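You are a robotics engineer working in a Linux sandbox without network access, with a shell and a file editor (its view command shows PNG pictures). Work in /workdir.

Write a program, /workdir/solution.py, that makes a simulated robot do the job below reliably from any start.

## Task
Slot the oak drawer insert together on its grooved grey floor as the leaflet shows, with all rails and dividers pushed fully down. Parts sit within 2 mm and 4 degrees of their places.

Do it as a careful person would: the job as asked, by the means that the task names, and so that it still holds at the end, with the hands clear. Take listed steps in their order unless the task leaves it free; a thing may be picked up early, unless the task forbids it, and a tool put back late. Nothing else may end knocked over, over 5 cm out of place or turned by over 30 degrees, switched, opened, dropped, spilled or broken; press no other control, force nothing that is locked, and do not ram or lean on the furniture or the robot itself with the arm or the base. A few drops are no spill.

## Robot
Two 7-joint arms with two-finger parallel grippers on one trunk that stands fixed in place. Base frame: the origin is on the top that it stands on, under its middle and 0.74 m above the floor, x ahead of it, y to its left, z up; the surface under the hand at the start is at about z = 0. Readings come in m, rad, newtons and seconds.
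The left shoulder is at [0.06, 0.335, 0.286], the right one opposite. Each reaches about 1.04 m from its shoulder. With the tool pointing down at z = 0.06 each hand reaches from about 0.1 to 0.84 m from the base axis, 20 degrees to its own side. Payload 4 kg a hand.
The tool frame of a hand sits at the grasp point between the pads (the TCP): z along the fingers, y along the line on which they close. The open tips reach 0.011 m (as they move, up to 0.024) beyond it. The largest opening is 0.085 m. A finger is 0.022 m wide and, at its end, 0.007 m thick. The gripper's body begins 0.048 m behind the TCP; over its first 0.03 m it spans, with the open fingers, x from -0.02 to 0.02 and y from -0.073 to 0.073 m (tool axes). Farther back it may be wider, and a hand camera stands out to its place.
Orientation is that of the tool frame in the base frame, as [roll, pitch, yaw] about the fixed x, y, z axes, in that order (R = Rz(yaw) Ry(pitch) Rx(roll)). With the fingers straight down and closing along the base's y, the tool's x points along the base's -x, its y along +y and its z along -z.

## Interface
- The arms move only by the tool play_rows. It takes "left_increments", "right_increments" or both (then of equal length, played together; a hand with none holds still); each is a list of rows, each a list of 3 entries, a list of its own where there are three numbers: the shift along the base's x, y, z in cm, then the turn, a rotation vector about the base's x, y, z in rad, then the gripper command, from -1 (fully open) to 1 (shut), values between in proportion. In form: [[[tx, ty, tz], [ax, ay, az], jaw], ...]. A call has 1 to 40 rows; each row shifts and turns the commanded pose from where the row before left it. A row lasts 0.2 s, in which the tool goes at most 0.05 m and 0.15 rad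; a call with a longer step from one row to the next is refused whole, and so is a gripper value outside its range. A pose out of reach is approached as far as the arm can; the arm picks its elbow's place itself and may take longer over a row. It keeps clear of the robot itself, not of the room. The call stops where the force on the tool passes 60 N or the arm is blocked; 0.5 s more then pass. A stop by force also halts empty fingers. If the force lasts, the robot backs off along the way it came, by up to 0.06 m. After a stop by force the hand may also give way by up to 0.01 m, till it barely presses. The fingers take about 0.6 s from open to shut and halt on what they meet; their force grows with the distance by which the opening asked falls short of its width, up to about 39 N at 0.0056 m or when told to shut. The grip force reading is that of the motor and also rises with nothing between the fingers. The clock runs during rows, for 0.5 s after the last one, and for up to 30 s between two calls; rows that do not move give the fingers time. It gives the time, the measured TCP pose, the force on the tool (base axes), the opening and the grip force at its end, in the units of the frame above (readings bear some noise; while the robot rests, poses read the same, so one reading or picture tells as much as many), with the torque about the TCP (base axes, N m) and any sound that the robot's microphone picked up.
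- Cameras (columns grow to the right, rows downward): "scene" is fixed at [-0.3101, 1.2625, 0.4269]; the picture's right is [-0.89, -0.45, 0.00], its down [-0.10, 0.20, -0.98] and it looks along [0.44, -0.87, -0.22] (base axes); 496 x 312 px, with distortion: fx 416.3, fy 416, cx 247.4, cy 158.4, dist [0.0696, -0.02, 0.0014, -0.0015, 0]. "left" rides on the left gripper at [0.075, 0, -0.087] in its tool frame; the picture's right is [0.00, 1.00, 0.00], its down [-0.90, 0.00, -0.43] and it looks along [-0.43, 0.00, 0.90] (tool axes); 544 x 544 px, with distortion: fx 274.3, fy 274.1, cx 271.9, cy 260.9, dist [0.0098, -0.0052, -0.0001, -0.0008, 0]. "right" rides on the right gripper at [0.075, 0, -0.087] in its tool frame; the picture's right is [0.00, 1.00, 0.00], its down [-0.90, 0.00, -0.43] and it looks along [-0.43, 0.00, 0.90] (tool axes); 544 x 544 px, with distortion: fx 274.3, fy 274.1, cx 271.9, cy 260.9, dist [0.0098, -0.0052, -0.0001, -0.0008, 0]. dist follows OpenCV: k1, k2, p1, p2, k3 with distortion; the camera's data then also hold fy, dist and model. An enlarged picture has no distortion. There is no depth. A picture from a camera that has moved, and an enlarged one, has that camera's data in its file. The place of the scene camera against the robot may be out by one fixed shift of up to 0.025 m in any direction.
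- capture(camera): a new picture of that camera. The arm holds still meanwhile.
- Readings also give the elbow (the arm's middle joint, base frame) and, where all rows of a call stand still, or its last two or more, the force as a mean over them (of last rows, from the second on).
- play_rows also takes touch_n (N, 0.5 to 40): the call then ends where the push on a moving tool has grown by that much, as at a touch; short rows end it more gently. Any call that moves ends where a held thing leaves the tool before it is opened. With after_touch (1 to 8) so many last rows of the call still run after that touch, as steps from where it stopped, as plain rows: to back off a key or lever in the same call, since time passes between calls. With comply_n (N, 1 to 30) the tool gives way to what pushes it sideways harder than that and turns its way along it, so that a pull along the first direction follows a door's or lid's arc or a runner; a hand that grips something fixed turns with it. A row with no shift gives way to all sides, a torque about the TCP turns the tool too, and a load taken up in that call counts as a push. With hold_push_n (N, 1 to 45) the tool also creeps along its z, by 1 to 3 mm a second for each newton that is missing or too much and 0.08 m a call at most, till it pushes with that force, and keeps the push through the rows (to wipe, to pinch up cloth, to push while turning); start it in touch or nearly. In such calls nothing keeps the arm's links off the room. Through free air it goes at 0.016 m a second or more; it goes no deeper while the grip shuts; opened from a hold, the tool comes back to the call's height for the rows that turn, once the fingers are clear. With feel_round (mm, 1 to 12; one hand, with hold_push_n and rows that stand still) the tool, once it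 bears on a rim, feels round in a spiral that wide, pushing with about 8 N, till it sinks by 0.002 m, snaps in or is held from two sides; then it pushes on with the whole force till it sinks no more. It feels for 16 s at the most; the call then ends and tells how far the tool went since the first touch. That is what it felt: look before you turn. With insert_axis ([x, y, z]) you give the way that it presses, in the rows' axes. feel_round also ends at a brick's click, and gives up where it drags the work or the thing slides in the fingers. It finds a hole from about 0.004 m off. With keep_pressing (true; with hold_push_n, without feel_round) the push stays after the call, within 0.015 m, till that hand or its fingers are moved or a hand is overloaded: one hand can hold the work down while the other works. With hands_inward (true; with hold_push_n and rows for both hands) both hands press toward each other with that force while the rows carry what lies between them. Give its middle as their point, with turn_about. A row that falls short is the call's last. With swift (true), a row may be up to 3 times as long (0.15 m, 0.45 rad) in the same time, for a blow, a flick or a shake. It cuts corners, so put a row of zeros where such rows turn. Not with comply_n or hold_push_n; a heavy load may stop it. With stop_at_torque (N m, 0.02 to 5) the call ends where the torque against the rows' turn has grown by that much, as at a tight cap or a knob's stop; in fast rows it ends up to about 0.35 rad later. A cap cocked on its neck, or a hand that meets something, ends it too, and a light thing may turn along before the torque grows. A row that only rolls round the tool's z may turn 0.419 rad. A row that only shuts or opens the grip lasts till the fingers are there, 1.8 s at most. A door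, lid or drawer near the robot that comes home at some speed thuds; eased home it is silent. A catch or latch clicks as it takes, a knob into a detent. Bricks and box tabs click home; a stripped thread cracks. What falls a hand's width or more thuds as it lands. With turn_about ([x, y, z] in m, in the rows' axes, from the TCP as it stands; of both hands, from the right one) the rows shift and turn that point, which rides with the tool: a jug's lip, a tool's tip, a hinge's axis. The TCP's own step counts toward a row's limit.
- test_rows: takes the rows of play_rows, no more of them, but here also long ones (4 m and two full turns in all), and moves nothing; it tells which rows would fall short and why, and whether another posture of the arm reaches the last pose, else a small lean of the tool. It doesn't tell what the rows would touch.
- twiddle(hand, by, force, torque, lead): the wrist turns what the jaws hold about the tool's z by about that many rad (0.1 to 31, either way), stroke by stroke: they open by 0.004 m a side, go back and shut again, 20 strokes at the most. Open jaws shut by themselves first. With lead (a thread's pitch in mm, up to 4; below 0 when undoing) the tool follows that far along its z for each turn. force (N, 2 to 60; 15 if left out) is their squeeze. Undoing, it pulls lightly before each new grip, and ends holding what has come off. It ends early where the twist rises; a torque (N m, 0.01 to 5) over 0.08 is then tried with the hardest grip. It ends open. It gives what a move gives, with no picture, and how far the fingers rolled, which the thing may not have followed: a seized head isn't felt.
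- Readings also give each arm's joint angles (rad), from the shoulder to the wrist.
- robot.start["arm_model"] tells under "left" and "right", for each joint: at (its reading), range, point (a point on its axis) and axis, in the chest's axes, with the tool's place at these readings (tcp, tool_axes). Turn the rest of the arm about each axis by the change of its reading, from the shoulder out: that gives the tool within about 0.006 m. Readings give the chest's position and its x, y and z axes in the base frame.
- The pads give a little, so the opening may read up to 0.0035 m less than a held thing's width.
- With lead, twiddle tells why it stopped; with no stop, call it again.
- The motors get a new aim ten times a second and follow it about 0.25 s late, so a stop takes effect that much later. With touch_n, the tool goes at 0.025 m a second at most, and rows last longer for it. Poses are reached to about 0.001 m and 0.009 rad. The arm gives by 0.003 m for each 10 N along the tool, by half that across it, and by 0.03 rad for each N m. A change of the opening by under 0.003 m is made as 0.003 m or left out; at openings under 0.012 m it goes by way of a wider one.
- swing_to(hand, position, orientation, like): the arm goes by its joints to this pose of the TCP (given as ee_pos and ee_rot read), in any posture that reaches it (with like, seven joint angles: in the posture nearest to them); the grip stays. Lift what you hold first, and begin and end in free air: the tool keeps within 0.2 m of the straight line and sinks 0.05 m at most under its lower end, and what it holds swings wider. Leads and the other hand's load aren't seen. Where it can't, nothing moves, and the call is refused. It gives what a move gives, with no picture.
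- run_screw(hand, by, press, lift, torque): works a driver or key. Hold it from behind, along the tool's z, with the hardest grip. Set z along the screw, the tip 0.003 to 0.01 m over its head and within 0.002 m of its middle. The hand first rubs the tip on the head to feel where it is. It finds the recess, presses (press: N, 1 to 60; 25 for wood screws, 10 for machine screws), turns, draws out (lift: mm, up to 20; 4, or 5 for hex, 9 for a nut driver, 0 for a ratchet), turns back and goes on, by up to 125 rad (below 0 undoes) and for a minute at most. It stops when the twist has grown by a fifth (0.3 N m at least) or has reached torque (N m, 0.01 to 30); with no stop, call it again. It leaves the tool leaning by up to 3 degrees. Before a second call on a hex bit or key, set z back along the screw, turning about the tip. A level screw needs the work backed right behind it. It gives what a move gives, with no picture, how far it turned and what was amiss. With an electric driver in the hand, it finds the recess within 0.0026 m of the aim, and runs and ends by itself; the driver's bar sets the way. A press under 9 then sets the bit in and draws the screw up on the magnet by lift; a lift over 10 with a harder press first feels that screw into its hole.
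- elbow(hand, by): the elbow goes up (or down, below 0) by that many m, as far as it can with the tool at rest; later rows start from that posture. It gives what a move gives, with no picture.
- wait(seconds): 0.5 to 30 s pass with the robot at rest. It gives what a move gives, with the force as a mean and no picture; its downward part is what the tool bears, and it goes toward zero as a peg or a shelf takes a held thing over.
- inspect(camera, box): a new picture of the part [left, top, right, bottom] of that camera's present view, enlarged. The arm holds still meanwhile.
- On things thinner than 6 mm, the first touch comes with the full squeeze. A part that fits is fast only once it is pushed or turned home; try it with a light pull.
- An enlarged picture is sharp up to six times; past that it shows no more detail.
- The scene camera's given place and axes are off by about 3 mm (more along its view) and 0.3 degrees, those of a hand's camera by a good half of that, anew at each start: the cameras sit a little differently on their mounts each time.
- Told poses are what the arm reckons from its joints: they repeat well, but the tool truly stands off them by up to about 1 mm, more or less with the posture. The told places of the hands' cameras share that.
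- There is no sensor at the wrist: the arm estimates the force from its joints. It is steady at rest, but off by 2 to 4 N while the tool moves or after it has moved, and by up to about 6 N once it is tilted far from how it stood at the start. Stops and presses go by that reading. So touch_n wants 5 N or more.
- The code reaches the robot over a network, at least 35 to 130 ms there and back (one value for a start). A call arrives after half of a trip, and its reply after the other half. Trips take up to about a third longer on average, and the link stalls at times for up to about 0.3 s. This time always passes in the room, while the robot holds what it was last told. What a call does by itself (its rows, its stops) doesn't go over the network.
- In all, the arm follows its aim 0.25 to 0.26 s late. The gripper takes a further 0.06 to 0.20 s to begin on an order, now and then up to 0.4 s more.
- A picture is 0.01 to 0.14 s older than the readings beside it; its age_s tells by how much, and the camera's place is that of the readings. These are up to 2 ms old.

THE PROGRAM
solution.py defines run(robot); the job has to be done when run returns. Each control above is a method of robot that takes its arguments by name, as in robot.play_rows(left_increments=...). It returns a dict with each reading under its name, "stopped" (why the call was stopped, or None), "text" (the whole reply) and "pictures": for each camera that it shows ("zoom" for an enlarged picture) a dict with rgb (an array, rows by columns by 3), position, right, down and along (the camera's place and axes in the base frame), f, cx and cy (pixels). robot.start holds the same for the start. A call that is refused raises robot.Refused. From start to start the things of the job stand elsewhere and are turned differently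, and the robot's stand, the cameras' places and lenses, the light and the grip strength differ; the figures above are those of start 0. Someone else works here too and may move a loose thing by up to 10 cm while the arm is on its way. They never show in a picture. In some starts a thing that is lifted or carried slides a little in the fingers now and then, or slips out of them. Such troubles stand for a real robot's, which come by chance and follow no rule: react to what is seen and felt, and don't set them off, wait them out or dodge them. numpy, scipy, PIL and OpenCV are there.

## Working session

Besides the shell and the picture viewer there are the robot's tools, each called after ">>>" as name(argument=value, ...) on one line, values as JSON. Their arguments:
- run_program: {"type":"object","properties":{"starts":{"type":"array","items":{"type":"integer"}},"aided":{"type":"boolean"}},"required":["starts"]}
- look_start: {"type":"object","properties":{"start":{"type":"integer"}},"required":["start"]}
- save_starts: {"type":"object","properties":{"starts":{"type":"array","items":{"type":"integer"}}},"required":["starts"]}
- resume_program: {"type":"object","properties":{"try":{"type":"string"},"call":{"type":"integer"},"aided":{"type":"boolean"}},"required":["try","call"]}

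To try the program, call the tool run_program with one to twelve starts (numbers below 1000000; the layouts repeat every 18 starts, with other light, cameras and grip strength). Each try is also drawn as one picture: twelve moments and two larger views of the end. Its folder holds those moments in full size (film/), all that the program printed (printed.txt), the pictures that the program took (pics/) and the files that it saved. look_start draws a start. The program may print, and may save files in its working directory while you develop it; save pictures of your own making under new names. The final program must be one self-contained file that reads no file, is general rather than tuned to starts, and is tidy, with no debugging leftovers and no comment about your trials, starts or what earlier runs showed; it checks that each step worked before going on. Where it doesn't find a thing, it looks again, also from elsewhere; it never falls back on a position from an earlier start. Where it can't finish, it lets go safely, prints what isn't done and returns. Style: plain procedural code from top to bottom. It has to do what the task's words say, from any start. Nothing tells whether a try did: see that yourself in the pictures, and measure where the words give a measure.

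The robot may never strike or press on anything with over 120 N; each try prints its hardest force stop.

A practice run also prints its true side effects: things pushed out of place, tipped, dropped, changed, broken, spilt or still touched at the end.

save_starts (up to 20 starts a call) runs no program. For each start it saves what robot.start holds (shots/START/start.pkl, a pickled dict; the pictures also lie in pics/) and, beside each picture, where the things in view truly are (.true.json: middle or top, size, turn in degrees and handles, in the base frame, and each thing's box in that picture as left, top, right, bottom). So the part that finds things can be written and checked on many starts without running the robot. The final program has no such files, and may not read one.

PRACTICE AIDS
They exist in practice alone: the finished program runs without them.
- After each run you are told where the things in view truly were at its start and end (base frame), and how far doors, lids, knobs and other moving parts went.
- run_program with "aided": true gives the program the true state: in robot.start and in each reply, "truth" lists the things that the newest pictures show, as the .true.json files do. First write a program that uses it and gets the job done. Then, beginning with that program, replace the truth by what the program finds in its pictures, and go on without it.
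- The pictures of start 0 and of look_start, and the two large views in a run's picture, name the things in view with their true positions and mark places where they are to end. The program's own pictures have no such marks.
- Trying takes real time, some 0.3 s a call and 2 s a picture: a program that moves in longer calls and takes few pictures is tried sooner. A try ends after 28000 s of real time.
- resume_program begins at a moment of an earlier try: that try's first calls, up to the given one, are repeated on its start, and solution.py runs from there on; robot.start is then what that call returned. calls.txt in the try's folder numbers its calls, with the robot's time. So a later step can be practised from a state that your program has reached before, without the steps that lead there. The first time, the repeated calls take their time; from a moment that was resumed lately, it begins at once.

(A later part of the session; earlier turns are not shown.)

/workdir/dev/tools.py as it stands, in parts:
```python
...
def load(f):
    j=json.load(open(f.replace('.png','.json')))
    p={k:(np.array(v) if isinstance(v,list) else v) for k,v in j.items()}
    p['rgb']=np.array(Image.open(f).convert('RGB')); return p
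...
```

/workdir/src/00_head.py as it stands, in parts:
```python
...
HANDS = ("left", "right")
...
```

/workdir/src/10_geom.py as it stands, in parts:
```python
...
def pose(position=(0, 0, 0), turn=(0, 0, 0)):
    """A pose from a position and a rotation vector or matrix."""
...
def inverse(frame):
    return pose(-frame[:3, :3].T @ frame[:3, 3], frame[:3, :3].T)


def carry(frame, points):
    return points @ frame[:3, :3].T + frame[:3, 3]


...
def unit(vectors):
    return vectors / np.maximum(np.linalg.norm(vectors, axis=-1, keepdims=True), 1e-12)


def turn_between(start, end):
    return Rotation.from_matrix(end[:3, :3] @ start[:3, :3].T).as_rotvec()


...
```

View /tmp/m.png

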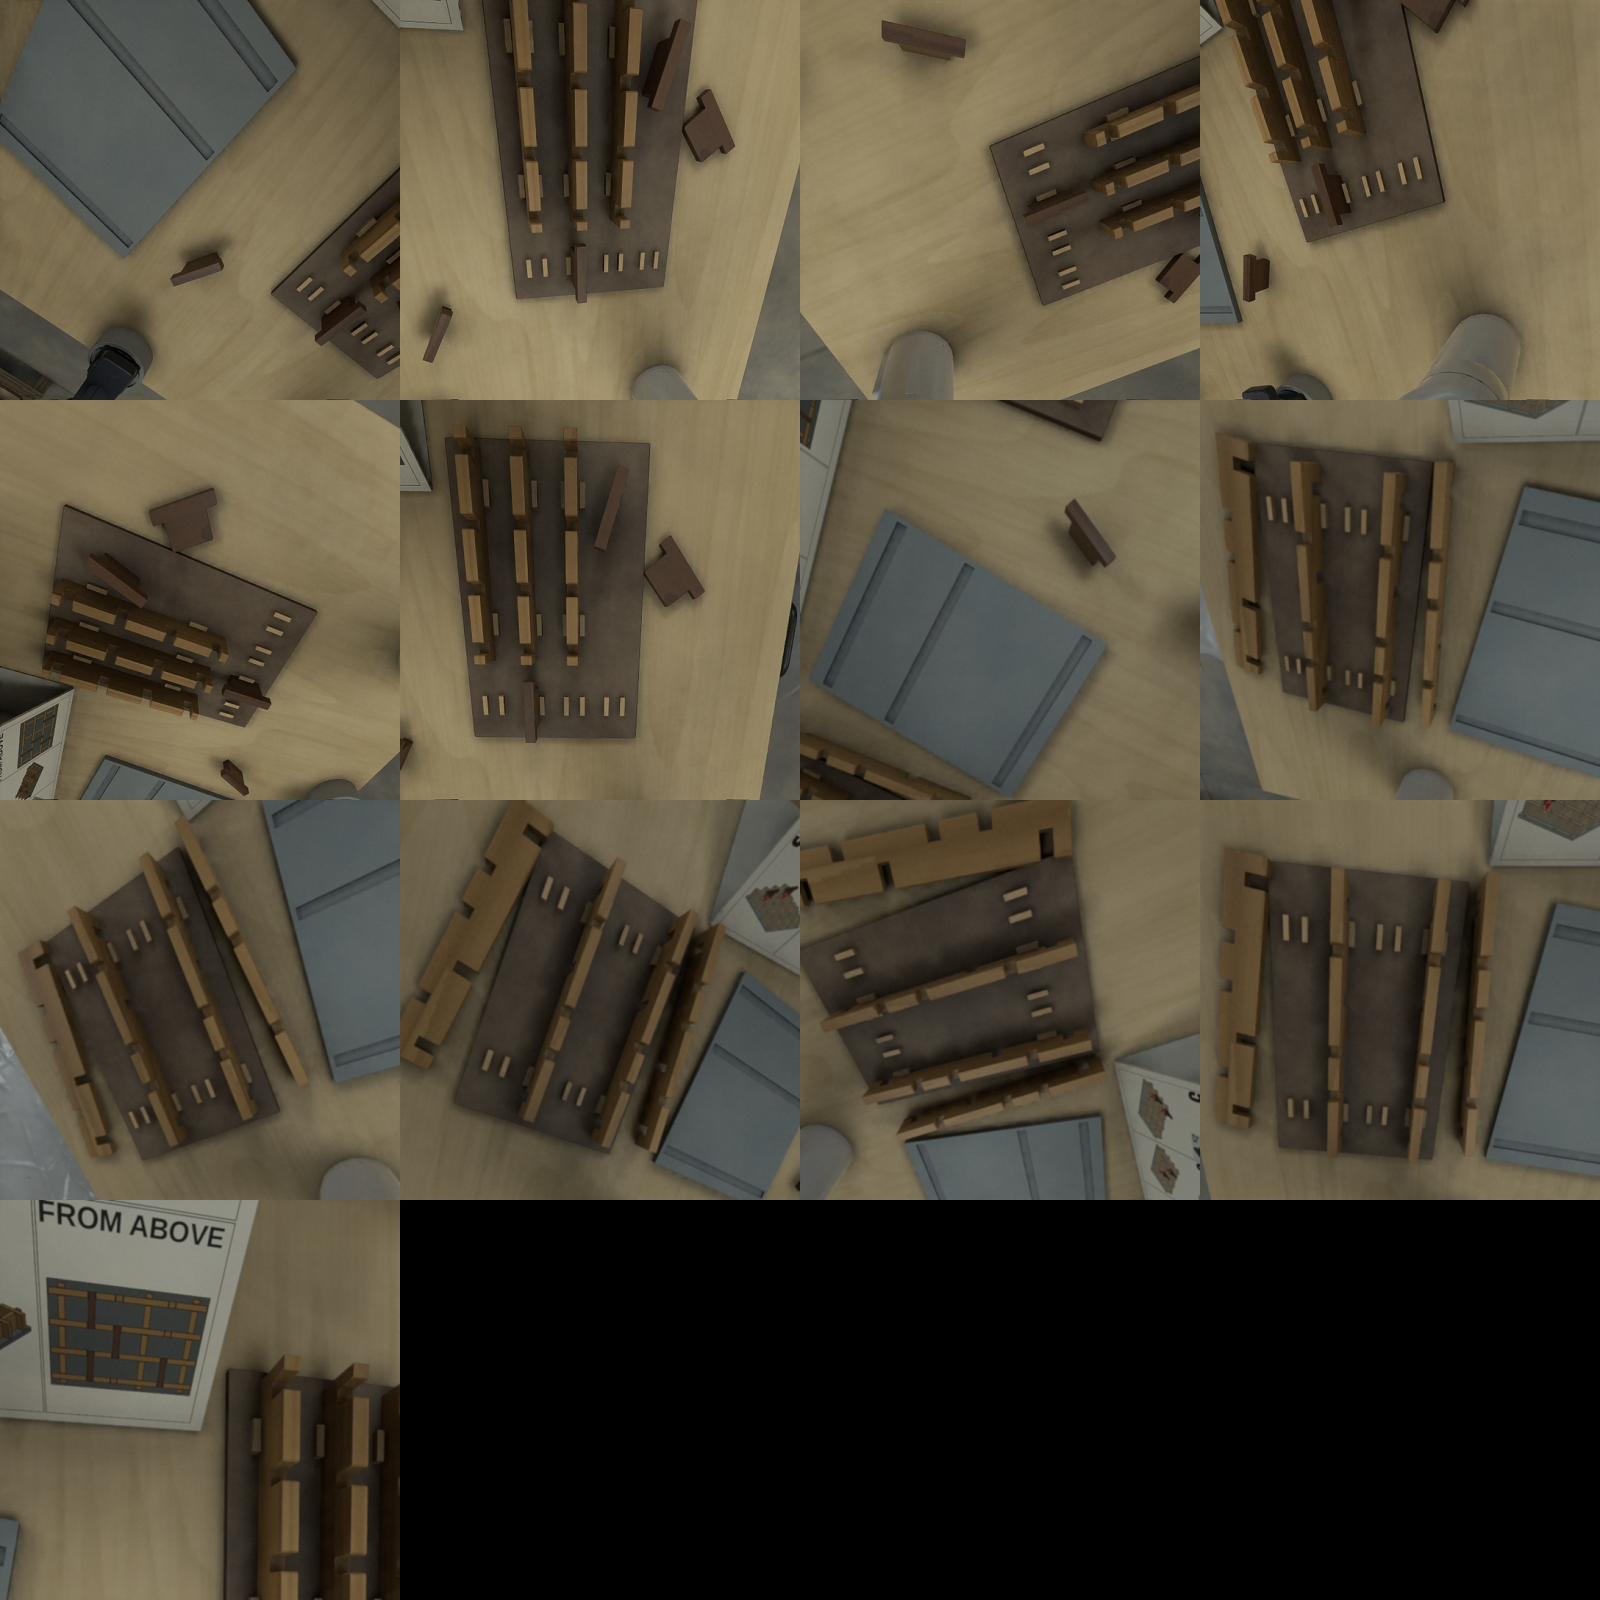

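```bash
cd /workdir; cat > src/30_shapes.py <<'E'


# ---------------------------------------------------------------- shapes

def inside(boxes, points):
    points = points[..., None, :]
    return ((points > boxes[:, 0]) & (points < boxes[:, 1])).all(-1).any(-1)


def box_distance(boxes, points):
    """Distance from each point to the nearest box, below 0 within one."""
    beyond = np.maximum(boxes[:, 0] - points[..., None, :], points[..., None, :] - boxes[:, 1])
    outer = np.sqrt((np.maximum(beyond, 0) ** 2).sum(-1))
    return (outer + np.minimum(beyond.max(-1), 0)).min(-1)


def edges_of(boxes, step):
    """Short pieces of all edges of a solid, each with the normals of its two faces."""
    ticks = [np.unique(boxes[..., axis].round(6)) for axis in range(3)]
    signs = np.array([[1, 1], [1, -1], [-1, 1], [-1, -1]])
    found = {key: [] for key in ("point", "along", "faces", "convex", "length")}
    for axis in range(3):
        order = np.roll([0, 1, 2], -axis)
        along, across = np.eye(3)[axis], np.eye(3)[order[1:]]
        cuts = np.unique(np.concatenate(
            [np.linspace(low, high, max(1, round((high - low) / step)) + 1)
             for low, high in zip(ticks[axis], ticks[axis][1:])]))
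        piece, first, second = (grid.ravel() for grid in np.meshgrid(
            np.arange(len(cuts) - 1), ticks[order[1]], ticks[order[2]]))
        points = np.outer((cuts[piece] + cuts[piece + 1]) / 2, along) + np.c_[first, second] @ across
        solid = inside(boxes, points[:, None] + 1e-5 * signs @ across)
        keep = solid.sum(1) % 2 == 1
        found["point"].append(points[keep])
        found["along"].append(np.tile(along, (keep.sum(), 1)))
        found["faces"].append(-(solid[keep] @ signs)[..., None] * across)
        found["convex"].append(solid[keep].sum(1) == 1)
        found["length"].append(np.diff(cuts)[piece[keep]])
    return {key: np.concatenate(values) for key, values in found.items()}


def shape_of(spans, step=6):
    """A solid from boxes given as (x from, x to, y from, y to, z from, z to) in mm."""
    boxes = np.array(spans, float).reshape(-1, 3, 2).transpose(0, 2, 1) / 1000
    bounds = np.array([boxes[:, 0].min(0), boxes[:, 1].max(0)])
    return {"boxes": boxes, "bounds": bounds, "half": (bounds[1] - bounds[0]) / 2,
            "fine": edges_of(boxes, step / 1000), "coarse": edges_of(boxes, 2.5 * step / 1000)}


def strip(length, height, notches):
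    """A 12 mm strip with notches (middle, width, depth); a depth below 0 cuts from beneath."""
    spans, done, top = [], -length / 2, height / 2
    for middle, width, depth in sorted(notches):
        spans.append((done, middle - width / 2, -6, 6, -top, top))
        done = middle + width / 2
        spans.append((done - width, done, -6, 6, -top - min(depth, 0), top - max(depth, 0)))
    spans.append((done, length / 2, -6, 6, -top, top))
    return shape_of([span for span in spans if span[1] - span[0] > 0.01])


def grooved_floor():
    walls = [-150] + [x + side * 6.6 for x in GROOVES for side in (-1, 1)] + [150]
    lands = [(low, high, -106.7, 106.7, 2, 6) for low, high in zip(walls[::2], walls[1::2])]
    return shape_of([(-150, 150, -112, 112, -6, 2), (-150, 150, -112, -106.7, 2, 6),
                     (-150, 150, 106.7, 112, 2, 6)] + lands, 8)


def rack(slots):
    lugs = [(x - 12, x + 12, y + side - 3, y + side + 3, 9, 17)
            for x, y in slots for side in (-10, 10)]
    return shape_of([(-160, 160, -105, 105, 0, 9)] + lugs, 10)


GROOVES = (-125, 35, 125)
SHAPES = {
    "cross rail": strip(212, 49, [(x, 13, 23) for x in (-90, -30, 30, 90)]),
    "long rail": strip(296, 45, [(x, 13, -23) for x in GROOVES]
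                       + [(x, 13, 14.4) for x in (-70, -20, 80)]),
    "divider": strip(72, 45, [(x, 12.6, -31) for x in (-29.7, 29.7)]),
    "floor": grooved_floor(),
    "long rack": rack(itertools.product((-100, 100), (-75, -25, 25, 75))),
    "cross rack": rack([(-113, -75)] + list(itertools.product((-113, -17, 113), (-25, 25, 75)))),
}
E
cat > src/40_view.py <<'E'


# ---------------------------------------------------------------- pictures

def make_view(picture, hand, mount):
    """A picture with its camera's pose, corrected by what is known of the mount."""
    axes = Rotation.from_matrix(np.array([picture[k] for k in ("right", "down", "along")]).T)
    image = cv2.GaussianBlur(np.float32(picture["rgb"]), (0, 0), 0.8)
    slope = np.linalg.norm(image[:, 1:] - image[:, :-1], axis=2) / (image[:, 1:].mean(2) + 60)
    return {"frame": pose(picture["position"], axes.as_matrix()) @ mount, "hand": hand,
            "f": picture["f"], "centre": np.array([picture["cx"], picture["cy"]]) - 0.5,
            "image": image, "grain": max(np.median(slope), 0.003), "own": np.zeros(6),
            "blocks": []}


def pixels(view, local):
    return local[..., :2] / np.maximum(local[..., 2:], 0.02) * view["f"] + view["centre"]


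def in_picture(view, spots, border=3):
    return ((spots > border) & (spots < len(view["image"]) - 1 - border)).all(-1)


def heading(local, along):
    """Direction in the picture of edges given in camera axes; its length is their foreshortening."""
    return along[..., :2] - local[..., :2] * along[..., 2:] / np.maximum(local[..., 2:], 0.02)


def rays(view, spots):
    local = np.concatenate([(spots - view["centre"]) / view["f"], np.ones_like(spots[..., :1])], -1)
    return local @ view["frame"][:3, :3].T


def on_level(view, spots, height):
    ray, eye = rays(view, spots), view["frame"][:3, 3]
    return eye + ray * ((height - eye[2]) / np.minimum(ray[..., 2], -0.05))[..., None]


def pierced(boxes, eye, points):
    """Whether the straight line from the eye to each point passes through one of the boxes."""
    way = points - eye
    cuts = (boxes - eye) / np.where(np.abs(way) < 1e-9, 1e-9, way)[:, None, None]
    enter, leave = cuts.min(2).max(2), cuts.max(2).min(2)
    return ((enter < leave) & (enter < 1) & (leave > 0)).any(1)


def hidden(view, points, things):
    """Which points lie behind one of the things or behind the robot's hand."""
    out = np.zeros(len(points), bool)
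    for thing in things + view["blocks"]:
        back, shape = inverse(thing["frame"]), thing["shape"]
        eye, local = carry(back, view["frame"][:3, 3]), carry(back, points)
        near = np.flatnonzero(~out & pierced(shape["bounds"][None], eye, local))
        if len(near):
            out[near] = pierced(shape["boxes"], eye, local[near])
    return out


def seen_edges(view, thing, others):
    """Indices of the thing's edge pieces that this view shows."""
    edges = thing["shape"]["fine"]
    points = carry(thing["frame"], edges["point"] + 0.0001 * edges["faces"].sum(1))
    local = carry(inverse(view["frame"]), points)
    index = np.flatnonzero(in_picture(view, pixels(view, local), 6) & (local[:, 2] > 0.03))
    return index[~hidden(view, points[index], [thing] + [o for o in others if o is not thing])]


def edge_maps(view):
    """For each of 12 directions, how near each pixel is to an edge that runs that way."""
    if "maps" in view:
        return view["maps"]
    image = view["image"]
    light = cv2.blur(image.mean(2), (5, 5)) + 60
    u, v = np.meshgrid(np.arange(-7, 8.0), np.arange(-7, 8.0))
    angles = np.arange(12) * np.pi / 12
    power = []
    for angle in angles:
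        along, across = u * np.cos(angle) + v * np.sin(angle), v * np.cos(angle) - u * np.sin(angle)
        kernel = across * np.exp(-along ** 2 / 14 - across ** 2 / 1.3)
        slope = cv2.filter2D(image, -1, kernel / (kernel * across).sum())
        power.append(np.sqrt(cv2.transform(slope * slope, np.ones((1, 3)))) / light)
    power = np.array(power)
    way, best = power.argmax(0), power.max(0)
    u, v = np.meshgrid(*[np.arange(len(image), dtype=np.float32)] * 2)
    du, dv = np.float32(-np.sin(angles))[way], np.float32(np.cos(angles))[way]
    crest = np.all([best >= cv2.remap(best, u + s * du, v + s * dv, cv2.INTER_LINEAR)
                    for s in (-1, 1)], 0)
    ridge = crest * best ** 2 / (best ** 2 + (2.5 * view["grain"]) ** 2)
    maps = []
    for k in range(12):
        layer = np.uint8(255 * ridge * np.array([1, 0.8] + [0] * 9 + [0.8])[(way - k) % 12])
        spread = layer
        for size, share in ((3, 0.9), (5, 0.55), (7, 0.2)):
            disc = cv2.getStructuringElement(cv2.MORPH_ELLIPSE, (size, size))
            spread = np.maximum(spread, np.uint8(cv2.dilate(layer, disc) * share))
        maps.append(spread)
    view["maps"] = np.array(maps)
    return view["maps"]


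def edge_evidence(view, local, along):
    """How well edge pieces (camera axes) lie on edges of the picture, and how much each counts."""
    spots, way = pixels(view, local), heading(local, along)
    layer = np.rint(np.arctan2(way[..., 1], way[..., 0]) * (12 / np.pi)).astype(np.int32) % 12
    weight = in_picture(view, spots) * np.minimum(np.hypot(way[..., 0], way[..., 1]), 1)
    spots = np.clip(spots + 0.5, 0, len(view["image"]) - 1).astype(np.int32)
    return edge_maps(view)[layer, spots[..., 1], spots[..., 0]] / np.float32(255), weight


def edge_offsets(view, spots, way, reach):
    """Distance across each edge piece to the likeliest edge in the picture, and its clearness."""
    steps = np.arange(-np.ceil(2 * reach) - 2, np.ceil(2 * reach) + 3)
    across = way[:, ::-1] * [-1, 1]
    grid = (spots[:, None, None] + steps[:, None] * across[:, None, None]
            + np.array([-2.4, -1.2, 0, 1.2, 2.4])[:, None, None] * way[:, None, None])
    grid = np.float32(grid.reshape(len(spots), -1, 2))
    colours = cv2.remap(view["image"], grid, None, cv2.INTER_LINEAR, borderMode=cv2.BORDER_REPLICATE)
    colours = colours.reshape(len(spots), 5, -1, 3).mean(1)
    slope = np.linalg.norm(colours[:, 2:] - colours[:, :-2], axis=2) / 2
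    before, here, after = slope[:, :-2], slope[:, 1:-1], slope[:, 2:]
    crest = (here > before) & (here >= after)
    place = steps[2:-2] + (after - before) / np.maximum(2 * (2 * here - before - after), 1e-6) * crest
    contrast = crest * here / (colours[:, 2:-2].mean(2) + 60) / (2.5 * view["grain"])
    clear = contrast ** 2 / (contrast ** 2 + 1)
    pick = (clear * contrast ** 0.3 * np.exp(-0.5 * (place / reach) ** 2)).argmax(1)
    rows = np.arange(len(spots))
    return place[rows, pick], clear[rows, pick], across
E
cat > src/45_fit.py <<'E'


# ---------------------------------------------------------------- fitting shapes to pictures

def nudge(step):
    return pose(step[:3], step[3:])


def measure_edges(view, thing, index, reach):
    """Offsets (px) of the picture's edges from the thing's, with their rates of change."""
    edges = thing["shape"]["fine"]
    relative = inverse(view["frame"]) @ thing["frame"]
    local = carry(relative, edges["point"][index])
    way = heading(local, edges["along"][index] @ relative[:3, :3].T)
    offset, clear, across = edge_offsets(view, pixels(view, local), unit(way), reach)
    pull = np.c_[across, -(across * local[:, :2]).sum(1) / local[:, 2]] * view["f"] / local[:, 2:]
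    own = pull @ relative[:3, :3]
    return {"offset": offset, "clear": clear,
            "length": edges["length"][index] * np.minimum(np.linalg.norm(way, axis=1), 1),
            "thing": np.c_[own, np.cross(edges["point"][index], own)],
            "view": -np.c_[pull, np.cross(local, pull)]}


def fit(views, things, others=(), reaches=(4, 3, 2, 1.5, 1, 1), slack=None, mounts=None):
    """Moves the things until their edges lie on those in the pictures.

    A thing's "give" (m and rad, own axes) tells how far it may be from where it stands. With
    slack the cameras' poses may give as well, and with mounts the hands' mounts are learnt."""
    scene = list(things) + [other for other in others if all(other is not t for t in things)]
    gives = [thing["give"] for thing in things]
    gives += [np.full(6, 1e-7) if slack is None else slack] * len(views)
    gives += [np.full(6, 1e-7) if mounts is None else MOUNT_GIVE] * len(HANDS)
    stiffness = 1 / np.concatenate(gives) ** 2
    moved = np.zeros(len(stiffness))
    for turn, reach in enumerate(reaches):
        if turn % 3 == 0:
            shown = [[seen_edges(view, thing, scene) for thing in things] for view in views]
        terms = []
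        for (v, view), (t, thing) in itertools.product(enumerate(views), enumerate(things)):
            if len(shown[v][t]):
                found = measure_edges(view, thing, shown[v][t], reach)
                blocks = [t, len(things) + v, len(things) + len(views) + HANDS.index(view["hand"])]
                columns = (6 * np.array(blocks)[:, None] + np.arange(6)).ravel()
                terms.append((found, columns, np.c_[found["thing"], found["view"], found["view"]]))
        step = np.zeros(len(stiffness))
        for _ in range(3):
            normal, right = np.diag(stiffness), -stiffness * moved
            for found, columns, rates in terms:
                miss = (found["offset"] - rates @ step[columns]) / (0.7 * reach)
                weight = found["clear"] * found["length"] / 0.006 / reach ** 2 / (1 + miss ** 2) ** 2
                normal[np.ix_(columns, columns)] += rates.T @ (rates * weight[:, None])
                right[columns] += rates.T @ (weight * found["offset"])
            step = np.linalg.solve(normal, right)
        moved += step
        steps = step.reshape(-1, 6)
        for thing, change in zip(things, steps):
            thing["frame"] = thing["frame"] @ nudge(change)
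        for view, change in zip(views, steps[len(things):]):
            view["frame"] = view["frame"] @ nudge(change + steps[HANDS.index(view["hand"]) - 2])
    if mounts is not None:
        for hand, change in zip(HANDS, moved.reshape(-1, 6)[-2:]):
            mounts[hand] = mounts[hand] @ nudge(change)


def match(views, thing, others=()):
    """The share of the thing's visible edges that the pictures bear out, and their length."""
    good = total = 0.0
    for view in views:
        index = seen_edges(view, thing, list(others))
        if len(index):
            found = measure_edges(view, thing, index, 1.2)
            good += found["length"] @ (found["clear"] * np.exp(-0.5 * (found["offset"] / 1.2) ** 2))
            total += found["length"].sum()
    return good / max(total, 1e-6), total


MOUNT_GIVE = np.array([0.0015] * 3 + [0.003] * 3)
VIEW_GIVE = np.array([0.0005] * 3 + [0.002] * 3)
FREE = np.array([0.01] * 3 + [0.2] * 3)
LEVEL = np.array([0.01, 0.01, 0.0001, 0.0003, 0.0003, 0.1])
E
cat > dev/lib.py <<'E'
import glob,pickle,os,time
_src=''.join(open(f).read() for f in sorted(glob.glob('/workdir/src/*.py')))
exec(compile(_src,'/tmp/all.py','exec')); open('/tmp/all.py','w').write(_src)
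np.set_printoptions(precision=3,suppress=True,linewidth=170)
NAMES={'grooved insert floor':'floor','cross rail':'cross rail','long rail':'long rail','short dark divider':'divider','long rail board':'long rack','cross rail board':'cross rack'}
def thing_of(kind,frame,give=None):
    return {'kind':kind,'shape':SHAPES[kind],'frame':frame,'give':(FREE if kind in('cross rail','long rail','divider') else LEVEL) if give is None else give}
def draw(view,things,scale=1,others=None):
    im=np.clip(view['image']*(150/np.percentile(view['image'],90)*1.3),0,255).astype(np.uint8)
    im=np.ascontiguousarray(cv2.resize(im,None,fx=scale,fy=scale,interpolation=cv2.INTER_CUBIC))
    for t in things:
        e=t['shape']['fine']; i=seen_edges(view,t,things if others is None else others)
        if not len(i): continue
        rel=inverse(view['frame'])@t['frame']; h=e['along'][i]*e['length'][i,None]*0.25
        a=(pixels(view,carry(rel,e['point'][i]-h))+.5)*scale-.5; b=(pixels(view,carry(rel,e['point'][i]+h))+.5)*scale-.5
        m=measure_edges(view,t,i,1.2); g=m['clear']*np.exp(-.5*(m['offset']/1.2)**2)
        for p,q,k in zip(a,b,g): cv2.line(im,tuple(np.int32(p*16).tolist()),tuple(np.int32(q*16).tolist()),(0,255,0) if k>.4 else (255,0,60),1,cv2.LINE_AA,4)
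    return im
def sheet(ims,cols,path,size=None):
    ims=[cv2.resize(i,(size,size),interpolation=cv2.INTER_AREA) if size else i for i in ims]
    while len(ims)%cols: ims.append(ims[0]*0)
    cv2.imwrite(path,np.vstack([np.hstack(ims[i:i+cols]) for i in range(0,len(ims),cols)])[...,::-1])
def survey_of(s):
    d=pickle.load(open(sorted(glob.glob(f'/workdir/runs/*_start{s}/survey.pkl'))[-1],'rb'))
    views=[make_view(x['pictures']['zoom'],x['hand'],np.eye(4)) for x in d['shots']]
    T={}
    for x in d['shots']:
        for t in x['truth']: T[(t['name'],tuple(np.round(t['centre'],2)))]=t
    return d,views,list(T.values())
def show(t):
    F=t['frame']; return f"{t['kind']:10s} {F[:3,3]*1000} yaw {np.degrees(np.arctan2(F[1,0],F[0,0])):.2f} tilt {np.degrees(np.arccos(np.clip(F[2,2],-1,1))):.2f}"
E
cat > dev/t1.py <<'E'
exec(open('/workdir/dev/lib.py').read())
import sys
s=int(sys.argv[1]); d,views,truth=survey_of(s); views=views[:12]
things=[]
for t in truth:
    k=NAMES.get(t['name'])
    if k is None or t['tilt']>1: continue
    c=np.array(t['centre']); y=np.radians(t['yaw'])
    if 'rack' in k: c[2]=0; y+=np.pi/2
    things.append(thing_of(k,pose(c,[0,0,y])))
t0=time.time(); mounts={h:np.eye(4) for h in HANDS}
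before=[t['frame'].copy() for t in things]
fit(views,things,reaches=(4,4,3,3,2,2,1.5,1,1),slack=VIEW_GIVE,mounts=mounts)
print(time.time()-t0,[round(v['grain'],4) for v in views])
for t,b in zip(things,before): print(show(t),(t['frame'][:3,3]-b[:3,3])*1000,np.round(match(views,t,things),2))
for h in HANDS: print(mounts[h][:3,3]*1000,turn_between(np.eye(4),mounts[h])*1000)
sheet([draw(views[i],things) for i in (0,1,2,4,6,9)],3,'/tmp/m.png')
E
python3 dev/t1.py 1
```

```text
0.9585134983062744 [np.float32(0.008), np.float32(0.0103), np.float32(0.0084), np.float32(0.0092), np.float32(0.0088), np.float32(0.0102), np.float32(0.0045), np.float32(0.0082), np.float32(0.0078), np.float32(0.008), np.float32(0.0061), np.float32(0.0085)]
floor      [292.08   57.662   5.992] yaw -151.67 tilt 0.00 [-0.92  -0.338 -0.008] [ 0.89 17.24]
cross rail [ 471.468 -217.151   33.25 ] yaw 4.66 tilt 0.29 [-0.532 -1.151 -0.75 ] [0.8  2.73]
cross rail [ 475.583 -267.044   33.594] yaw 4.65 tilt 0.44 [-1.417 -1.044 -0.406] [0.84 2.95]
cross rail [ 479.627 -316.803   33.737] yaw 4.62 tilt 0.19 [-1.373 -0.803 -0.263] [0.79 3.03]
long rail  [437.257 522.303  22.106] yaw 0.38 tilt 0.29 [-0.743  0.303 -0.894] [0.85 5.52]
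long rail  [492.279 449.114  31.053] yaw -5.73 tilt 0.16 [-0.721  0.114 -0.947] [0.89 3.68]
long rail  [424.191 370.001  31.247] yaw -0.01 tilt 0.16 [-0.809  0.001 -0.753] [0.92 4.45]
long rail  [424.089 319.924  31.254] yaw 0.01 tilt 0.16 [-0.911 -0.076 -0.746] [0.87 4.73]
divider    [ 108.689 -170.894   22.595] yaw 23.94 tilt 0.40 [-1.311  0.106 -0.405] [0.81 1.34]
divider    [ 308.223 -106.01    22.575] yaw 177.20 tilt 0.31 [-0.777 -0.01  -0.425] [0.82 1.93]
divider    [ 456.85  -147.231   22.555] yaw 173.34 tilt 0.46 [-1.15  -0.231 -0.445] [0.86 1.41]
divider    [ 480.153 -384.707   31.771] yaw -65.30 tilt 0.86 [-0.847 -0.707 -0.229] [0.79 0.88]
long rack  [423.992 394.925   0.018] yaw -0.02 tilt 0.00 [-1.008 -0.075  0.018] [ 0.81 11.68]
cross rack [ 432.491 -295.507   -0.005] yaw 4.67 tilt 0.00 [-1.509 -0.507 -0.005] [ 0.74 11.98]
[0.686 0.406 0.228] [-0.822  2.266 -0.648]
[ 1.439 -0.626  2.339] [-1.269  1.33   2.768]
```

View /tmp/m.png

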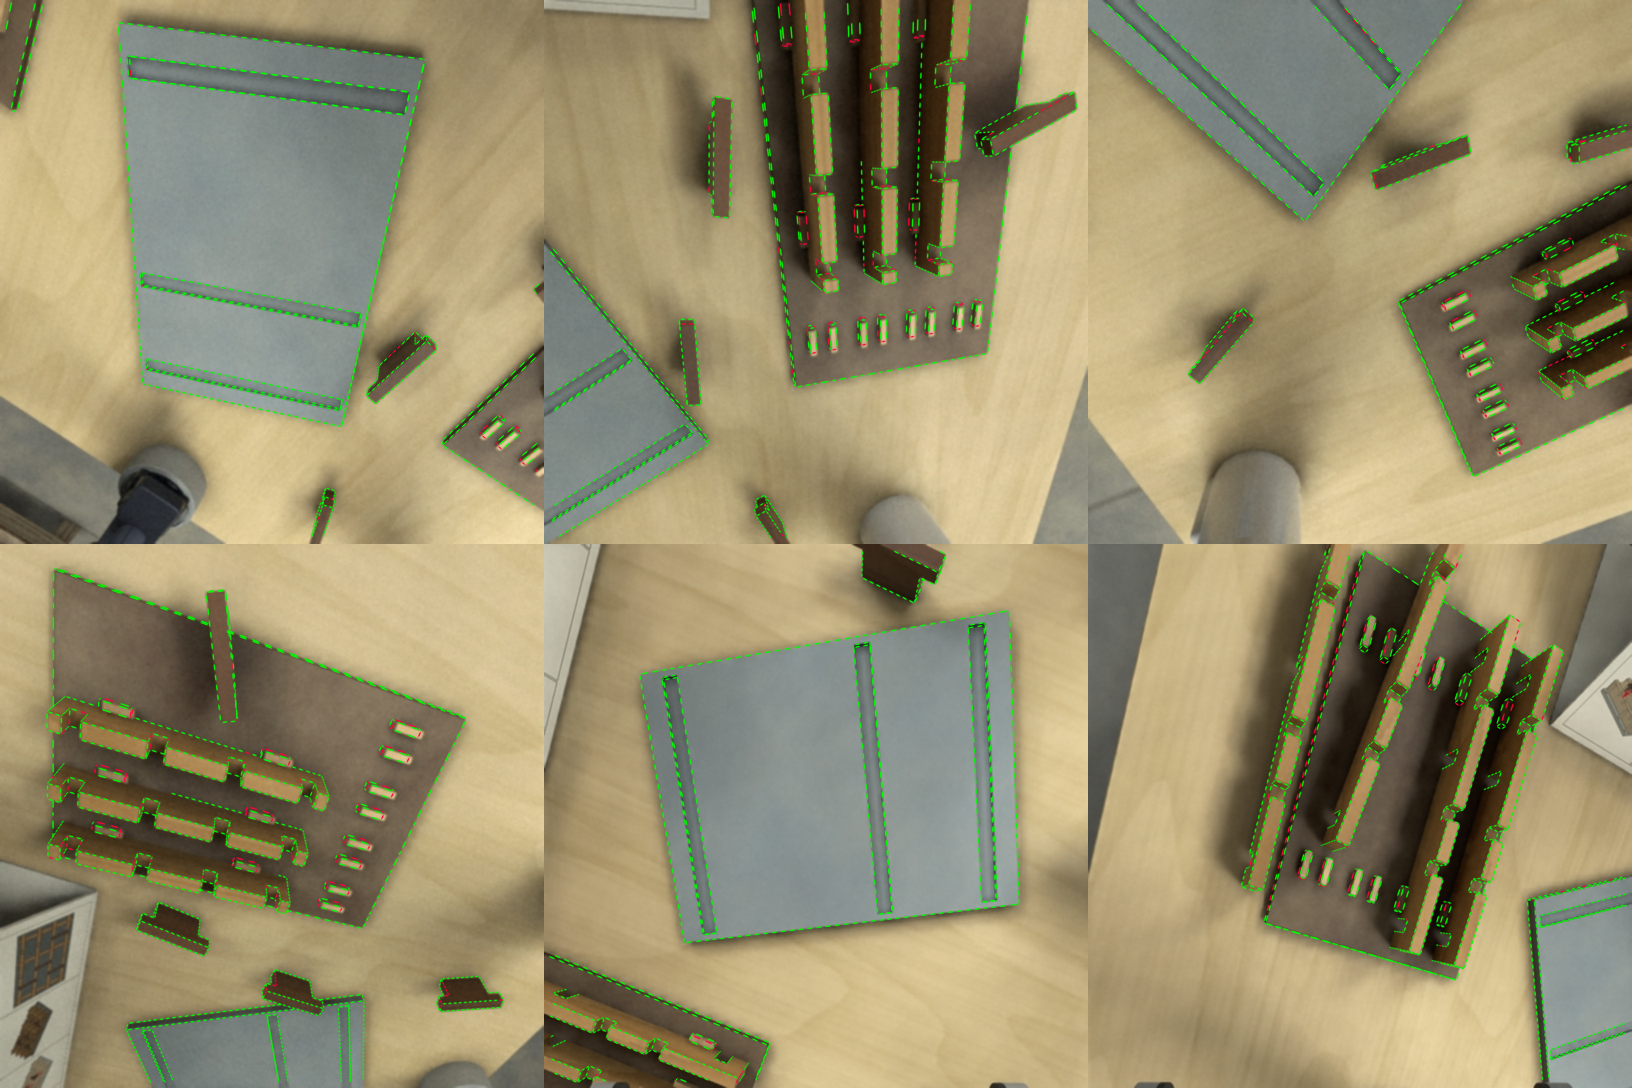

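```bash
cd /workdir; cat > dev/t2.py <<'E'
exec(open('/workdir/dev/lib.py').read())
d,views,truth=survey_of(1); leaf=views[12]; views=views[:12]
things=[]
for t in truth:
    k=NAMES.get(t['name'])
    if k is None: print(t); continue
    c=np.array(t['centre']); y=np.radians(t['yaw'])
    if 'rack' in k: c[2]=0; y+=np.pi/2
    things.append(thing_of(k,pose(c,[0,0,y])))
mounts={h:np.eye(4) for h in HANDS}
fit(views,things,reaches=(4,4,3,3,2,2,1.5,1,1),slack=VIEW_GIVE,mounts=mounts)
def prof(v,F,pts):
    u=pixels(v,carry(inverse(v['frame'])@F,pts)).astype(np.float32)
    return cv2.remap(v['image'],u[None],None,cv2.INTER_LINEAR)[0]
def edges(p,xs):
    g=np.linalg.norm(np.gradient(p,axis=0),axis=1); i=[k for k in range(1,len(g)-1) if g[k]>g[k-1] and g[k]>=g[k+1] and g[k]>0.35*g.max()]
    return xs[i]*1000
F=things[-1]['frame']
for vi in (1,2,3,4,5):
    v=views[vi]; ys=np.arange(-0.1,0.1,0.0001); xs=np.arange(-0.14,-0.09,0.0001)
    print(vi,edges(prof(v,F,np.c_[ys*0-0.113,ys,ys*0+0.017]),ys)); print('   ',edges(prof(v,F,np.c_[xs,xs*0-0.065,xs*0+0.017]),xs))
F=things[-2]['frame']
for vi in (7,8,9,10,11):
    v=views[vi]; xs=np.arange(-0.14,-0.06,0.0001)
    print(vi,edges(prof(v,F,np.c_[xs,xs*0+0.035,xs*0+0.017]),xs))
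E
python3 dev/t2.py; python3 - <<'E'
import json,glob
for s in range(18):
    for c in ['scene']:
        for t in json.load(open(f'/workdir/shots/{s}/pics/000_{c}.true.json'))['things']:
            if 'leaflet' in t['name'] or 'carcass' in t['name']: print(s,t['name'],t['centre'],t.get('size'),t.get('yaw'),end=' | ')
    print()
E
ls runs/003_start14/pics | head -40
```

```text
{'name': 'drawer insert leaflet', 'centre': [0.637, 0.06, 0.133], 'size': [0.42, 0.193, 0.265], 'yaw': -90.0, 'tilt': 0, 'foot_top_z': [0.0, 0.265]}
{'name': 'small carcass door', 'centre': [0.779, -0.111, 0.191], 'handles': [[0.749, -0.26, 0.19]], 'moves': 'turns', 'axis': [0.0, 0.0, -1.0], 'pivot': [0.768, 0.088, 0.06], 'now': 0.0, 'shut_open': [0.0, 100.0]}
{'name': 'front right foot stem', 'centre': [0.84, -0.26, 0.402], 'moves': 'slides', 'axis': [0.0, 0.0, 1.0], 'now': -0.0, 'shut_open': [0.0, 0.01]}
{'name': 'front right foot', 'centre': [0.84, -0.26, 0.422], 'handles': [[0.84, -0.26, 0.422]], 'moves': 'turns', 'axis': [0.0, 0.0, 1.0], 'pivot': [0.84, -0.26, 0.39], 'now': -0.0, 'shut_open': [0.0, 720.0]}
1 [-88.7 -88.2 -87.1 -83.6 -83.2 -82.5 -81.7 -80.6 -69.5 -68.5 -63.1 -62.6 -61.2 -60.2 -38.5 -37.9 -36.8 -33.4 -32.3 -32.1 -31.5 -30.5 -18.7 -17.3 -16.9 -13.6 -12.5 -11.7
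 -11.3 -10.7  11.5  11.9  12.1  12.9  16.3  17.2  17.7  18.3  19.   31.7  32.1  32.7  33.2  36.5  37.   37.5  38.   38.5  39.   61.3  61.6  62.1  62.4  62.9  67.3  67.7
  68.1  68.5  68.8  69.5  69.9  81.2  81.5  81.9  82.2  82.6  86.9  87.3  87.6  87.9  88.2  88.5  88.8  89.1]
    [-129.4 -129.1 -128.7 -128.4 -127.9 -127.6 -127.2 -126.8 -105.4 -105.1 -104.4 -104.2 -103.8 -103.4 -103.2 -102.8]
2 [-99.4 -98.9 -98.5 -89.4 -89.1 -88.8 -88.5 -88.2 -87.9 -87.5 -87.2 -83.9 -83.6 -83.3 -83.  -82.7 -82.4 -82.  -81.7 -81.5 -81.2 -80.9 -80.6 -80.3 -69.4 -68.9 -68.5 -68.
 -67.7 -67.4 -67.2 -66.9 -66.7 -63.4 -63.1 -62.7 -62.2 -61.7 -61.3 -60.6 -60.3 -38.9 -38.  -37.3 -33.8 -32.9 -32.3 -32.  -31.8 -31.3 -30.6 -19.2 -18.7 -18.4 -18.1 -17.6
 -17.3 -13.2 -12.9 -12.6 -12.3 -12.  -11.7 -11.4 -11.1 -10.5 -10.2  -9.9  11.3  11.8  12.2  12.7  13.2  17.6  18.1  18.5  18.9  31.4  31.7  37.6  38.   38.8  61.4  61.7
  61.9  62.1  62.9  66.4  66.7  67.6  68.1  68.7  81.5  81.9  82.3  82.5  82.9  87.1  87.4  87.6  88.   88.3  88.6  89.2  89.5]
    [-128.2 -127.9 -127.6 -127.4 -127.  -126.8 -126.4 -126.  -125.7 -125.5 -104.7 -104.4 -103.8 -103.6 -103.2 -103.  -102.4]
3 [-89.2 -88.2 -87.8 -87.3 -83.2 -82.5 -81.9 -81.4 -67.8 -67.1 -61.9 -61.7 -61.4 -38.5 -38.1 -37.8 -37.4 -37.1 -33.1 -32.8 -32.5 -32.2 -31.9 -31.6 -31.3 -31.  -19.  -18.1
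 -17.6 -17.2 -17.  -12.6 -11.8  11.5  11.7  12.   12.3  12.7  13.   17.5  17.8  18.2  18.5  18.8  31.5  31.9  32.2  32.5  33.   37.4  37.7  38.   38.2  38.5  39.   61.8
  62.2  62.9  67.4  67.8  68.2  69.3  81.6  82.2  82.6  87.3  87.9  88.4  88.7]
    [-128.9 -128.5 -128.2 -127.7 -127.5 -127.2 -126.9 -104.5 -104.  -103.7 -103. ]
4 [-88.7 -88.  -87.8 -87.4 -87.1 -82.9 -82.3 -81.9 -69.  -68.6 -68.3 -67.9 -67.2 -62.6 -62.3 -62.  -61.7 -61.3 -38.9 -38.6 -38.3 -38.  -37.7 -37.4 -37.1 -33.  -32.5 -32.
 -31.8 -31.5 -31.  -18.6 -17.9 -17.3 -12.6 -12.1 -11.9 -11.7 -11.4  11.4  11.9  12.5  12.9  13.1  17.6  18.   18.3  18.7  19.2  31.   31.3  32.   32.3  32.6  37.3  37.7
  38.1  38.4  38.7  39.1  61.2  61.4  61.9  62.2  62.7  67.6  68.   68.3  68.7  69.   69.4  69.7  80.8  81.1  81.4  81.7  81.9  82.2  82.5  82.8  87.2  87.5  88.   88.2
  88.7]
    [-129.8 -129.4 -129.  -128.6 -128.3 -128.  -127.8 -127.5 -104.2 -104.  -103.6]
5 [-88.5 -88.2 -87.9 -87.3 -86.9 -82.8 -82.4 -82.  -81.5 -80.9 -80.7 -69.1 -68.3 -68.  -67.6 -67.4 -67.1 -62.8 -62.2 -61.8 -61.6 -61.1 -60.8 -38.5 -38.2 -38.  -37.3 -37.1
 -33.2 -32.8 -32.1 -31.7 -31.3 -31.  -18.6 -18.3 -17.8 -17.5 -13.2 -12.8 -12.2 -11.9 -11.4 -11.1  11.1  11.4  11.8  12.   12.2  12.5  17.4  17.9  18.1  18.7  19.   31.
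  31.2  31.9  32.1  32.5  37.5  37.9  38.1  38.3  38.6  38.9  61.   61.4  62.   62.3  67.2  67.5  67.7  68.   68.3  68.6  81.1  81.3  81.8  82.1  82.4  87.1  87.4  87.6
  88.   88.3  88.6  89.1]
    [-128.5 -127.9 -127.6 -127.3 -105.  -104.7 -104.5 -104.2 -104.  -103.7 -103.5 -103.  -102.6]
7 [-113.4 -113.  -112.3 -112.1 -111.8 -111.5 -111.1 -110.6  -89.   -88.7  -88.3  -87.9  -87.4]
8 [-112.4 -112.1 -111.9 -111.6 -111.4 -111.2 -110.9 -110.7  -88.4  -88.1  -87.8  -87.3  -86.9]
9 [-113.  -112.7 -112.4 -111.9 -111.6 -111.3 -111.  -110.8  -88.2  -87.8  -87. ]
10 [-112.1 -111.3  -89.5  -89.3  -88.6  -87.9]
11 [-112.8 -112.5 -111.9 -111.7 -111.4  -88.9  -88.7  -88.4  -88.1  -87.7  -87.4]
0 drawer insert leaflet [0.575, 0.065, 0.133] [0.42, 0.193, 0.265] -90.0 | 0 small carcass door [0.729, -0.111, 0.191] None None | 
1 drawer insert leaflet [0.637, 0.06, 0.133] [0.42, 0.193, 0.265] -90.0 | 1 small carcass door [0.779, -0.111, 0.191] None None | 
2 drawer insert leaflet [0.625, 0.115, 0.133] [0.42, 0.193, 0.265] -90.0 | 2 small carcass door [0.779, -0.061, 0.191] None None | 
3 small carcass door [0.779, -0.061, 0.191] None None | 3 drawer insert leaflet [0.631, 0.098, 0.133] [0.42, 0.193, 0.265] -91.0 | 
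4 drawer insert leaflet [0.628, 0.088, 0.133] [0.42, 0.193, 0.265] -92.0 | 4 small carcass door [0.779, -0.061, 0.191] None None | 
5 drawer insert leaflet [0.575, 0.065, 0.133] [0.42, 0.193, 0.265] -90.0 | 5 small carcass door [0.729, -0.111, 0.191] None None | 
6 drawer insert leaflet [0.625, 0.115, 0.133] [0.42, 0.193, 0.265] -90.0 | 6 small carcass door [0.779, -0.061, 0.191] None None | 
7 drawer insert leaflet [0.575, 0.065, 0.133] [0.42, 0.193, 0.265] -90.0 | 7 small carcass door [0.729, -0.111, 0.191] None None | 
8 drawer insert leaflet [0.625, 0.015, 0.133] [0.42, 0.193, 0.265] -90.0 | 8 small carcass door [0.779, -0.161, 0.191] None None | 
9 drawer insert leaflet [0.625, 0.065, 0.133] [0.42, 0.193, 0.265] -90.0 | 9 small carcass door [0.779, -0.111, 0.191] None None | 
10 drawer insert leaflet [0.625, 0.015, 0.133] [0.42, 0.193, 0.265] -90.0 | 10 small carcass door [0.779, -0.161, 0.191] None None | 
11 small carcass door [0.729, -0.111, 0.191] None None | 11 drawer insert leaflet [0.575, 0.065, 0.133] [0.42, 0.193, 0.265] -90.0 | 
12 drawer insert leaflet [0.626, 0.052, 0.133] [0.42, 0.193, 0.265] -92.0 | 12 small carcass door [0.779, -0.111, 0.191] None None | 
13 drawer insert leaflet [0.558, 0.061, 0.133] [0.42, 0.193, 0.265] -92.0 | 13 small carcass door [0.729, -0.111, 0.191] None None | 
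14 drawer insert leaflet [0.575, 0.065, 0.133] [0.42, 0.193, 0.265] -90.0 | 14 small carcass door [0.729, -0.111, 0.191] None None | 
15 drawer insert leaflet [0.575, 0.115, 0.133] [0.42, 0.193, 0.265] -90.0 | 15 small carcass door [0.729, -0.061, 0.191] None None | 
16 small carcass door [0.729, -0.111, 0.191] None None | 16 drawer insert leaflet [0.576, 0.063, 0.133] [0.42, 0.193, 0.265] -88.0 | 
17 small carcass door [0.729, -0.111, 0.191] None None | 17 drawer insert leaflet [0.575, 0.065, 0.133] [0.42, 0.193, 0.265] -90.0 | 
000_left.json
000_left.png
000_right.json
000_right.png
000_scene.json
000_scene.png
003_left.json
003_left.png
004_zoom.json
004_zoom.png
005_zoom.json
005_zoom.png
006_zoom.json
006_zoom.png
007_left.json
007_left.png
008_zoom.json
008_zoom.png
010_right.json
010_right.png
011_zoom.json
011_zoom.png
012_zoom.json
012_zoom.png
015_right.json
015_right.png
016_zoom.json
016_zoom.png
017_zoom.json
017_zoom.png
018_zoom.json
018_zoom.png
021_left.json
021_left.png
022_zoom.json
022_zoom.png
023_zoom.json
023_zoom.png
024_zoom.json
024_zoom.png
```

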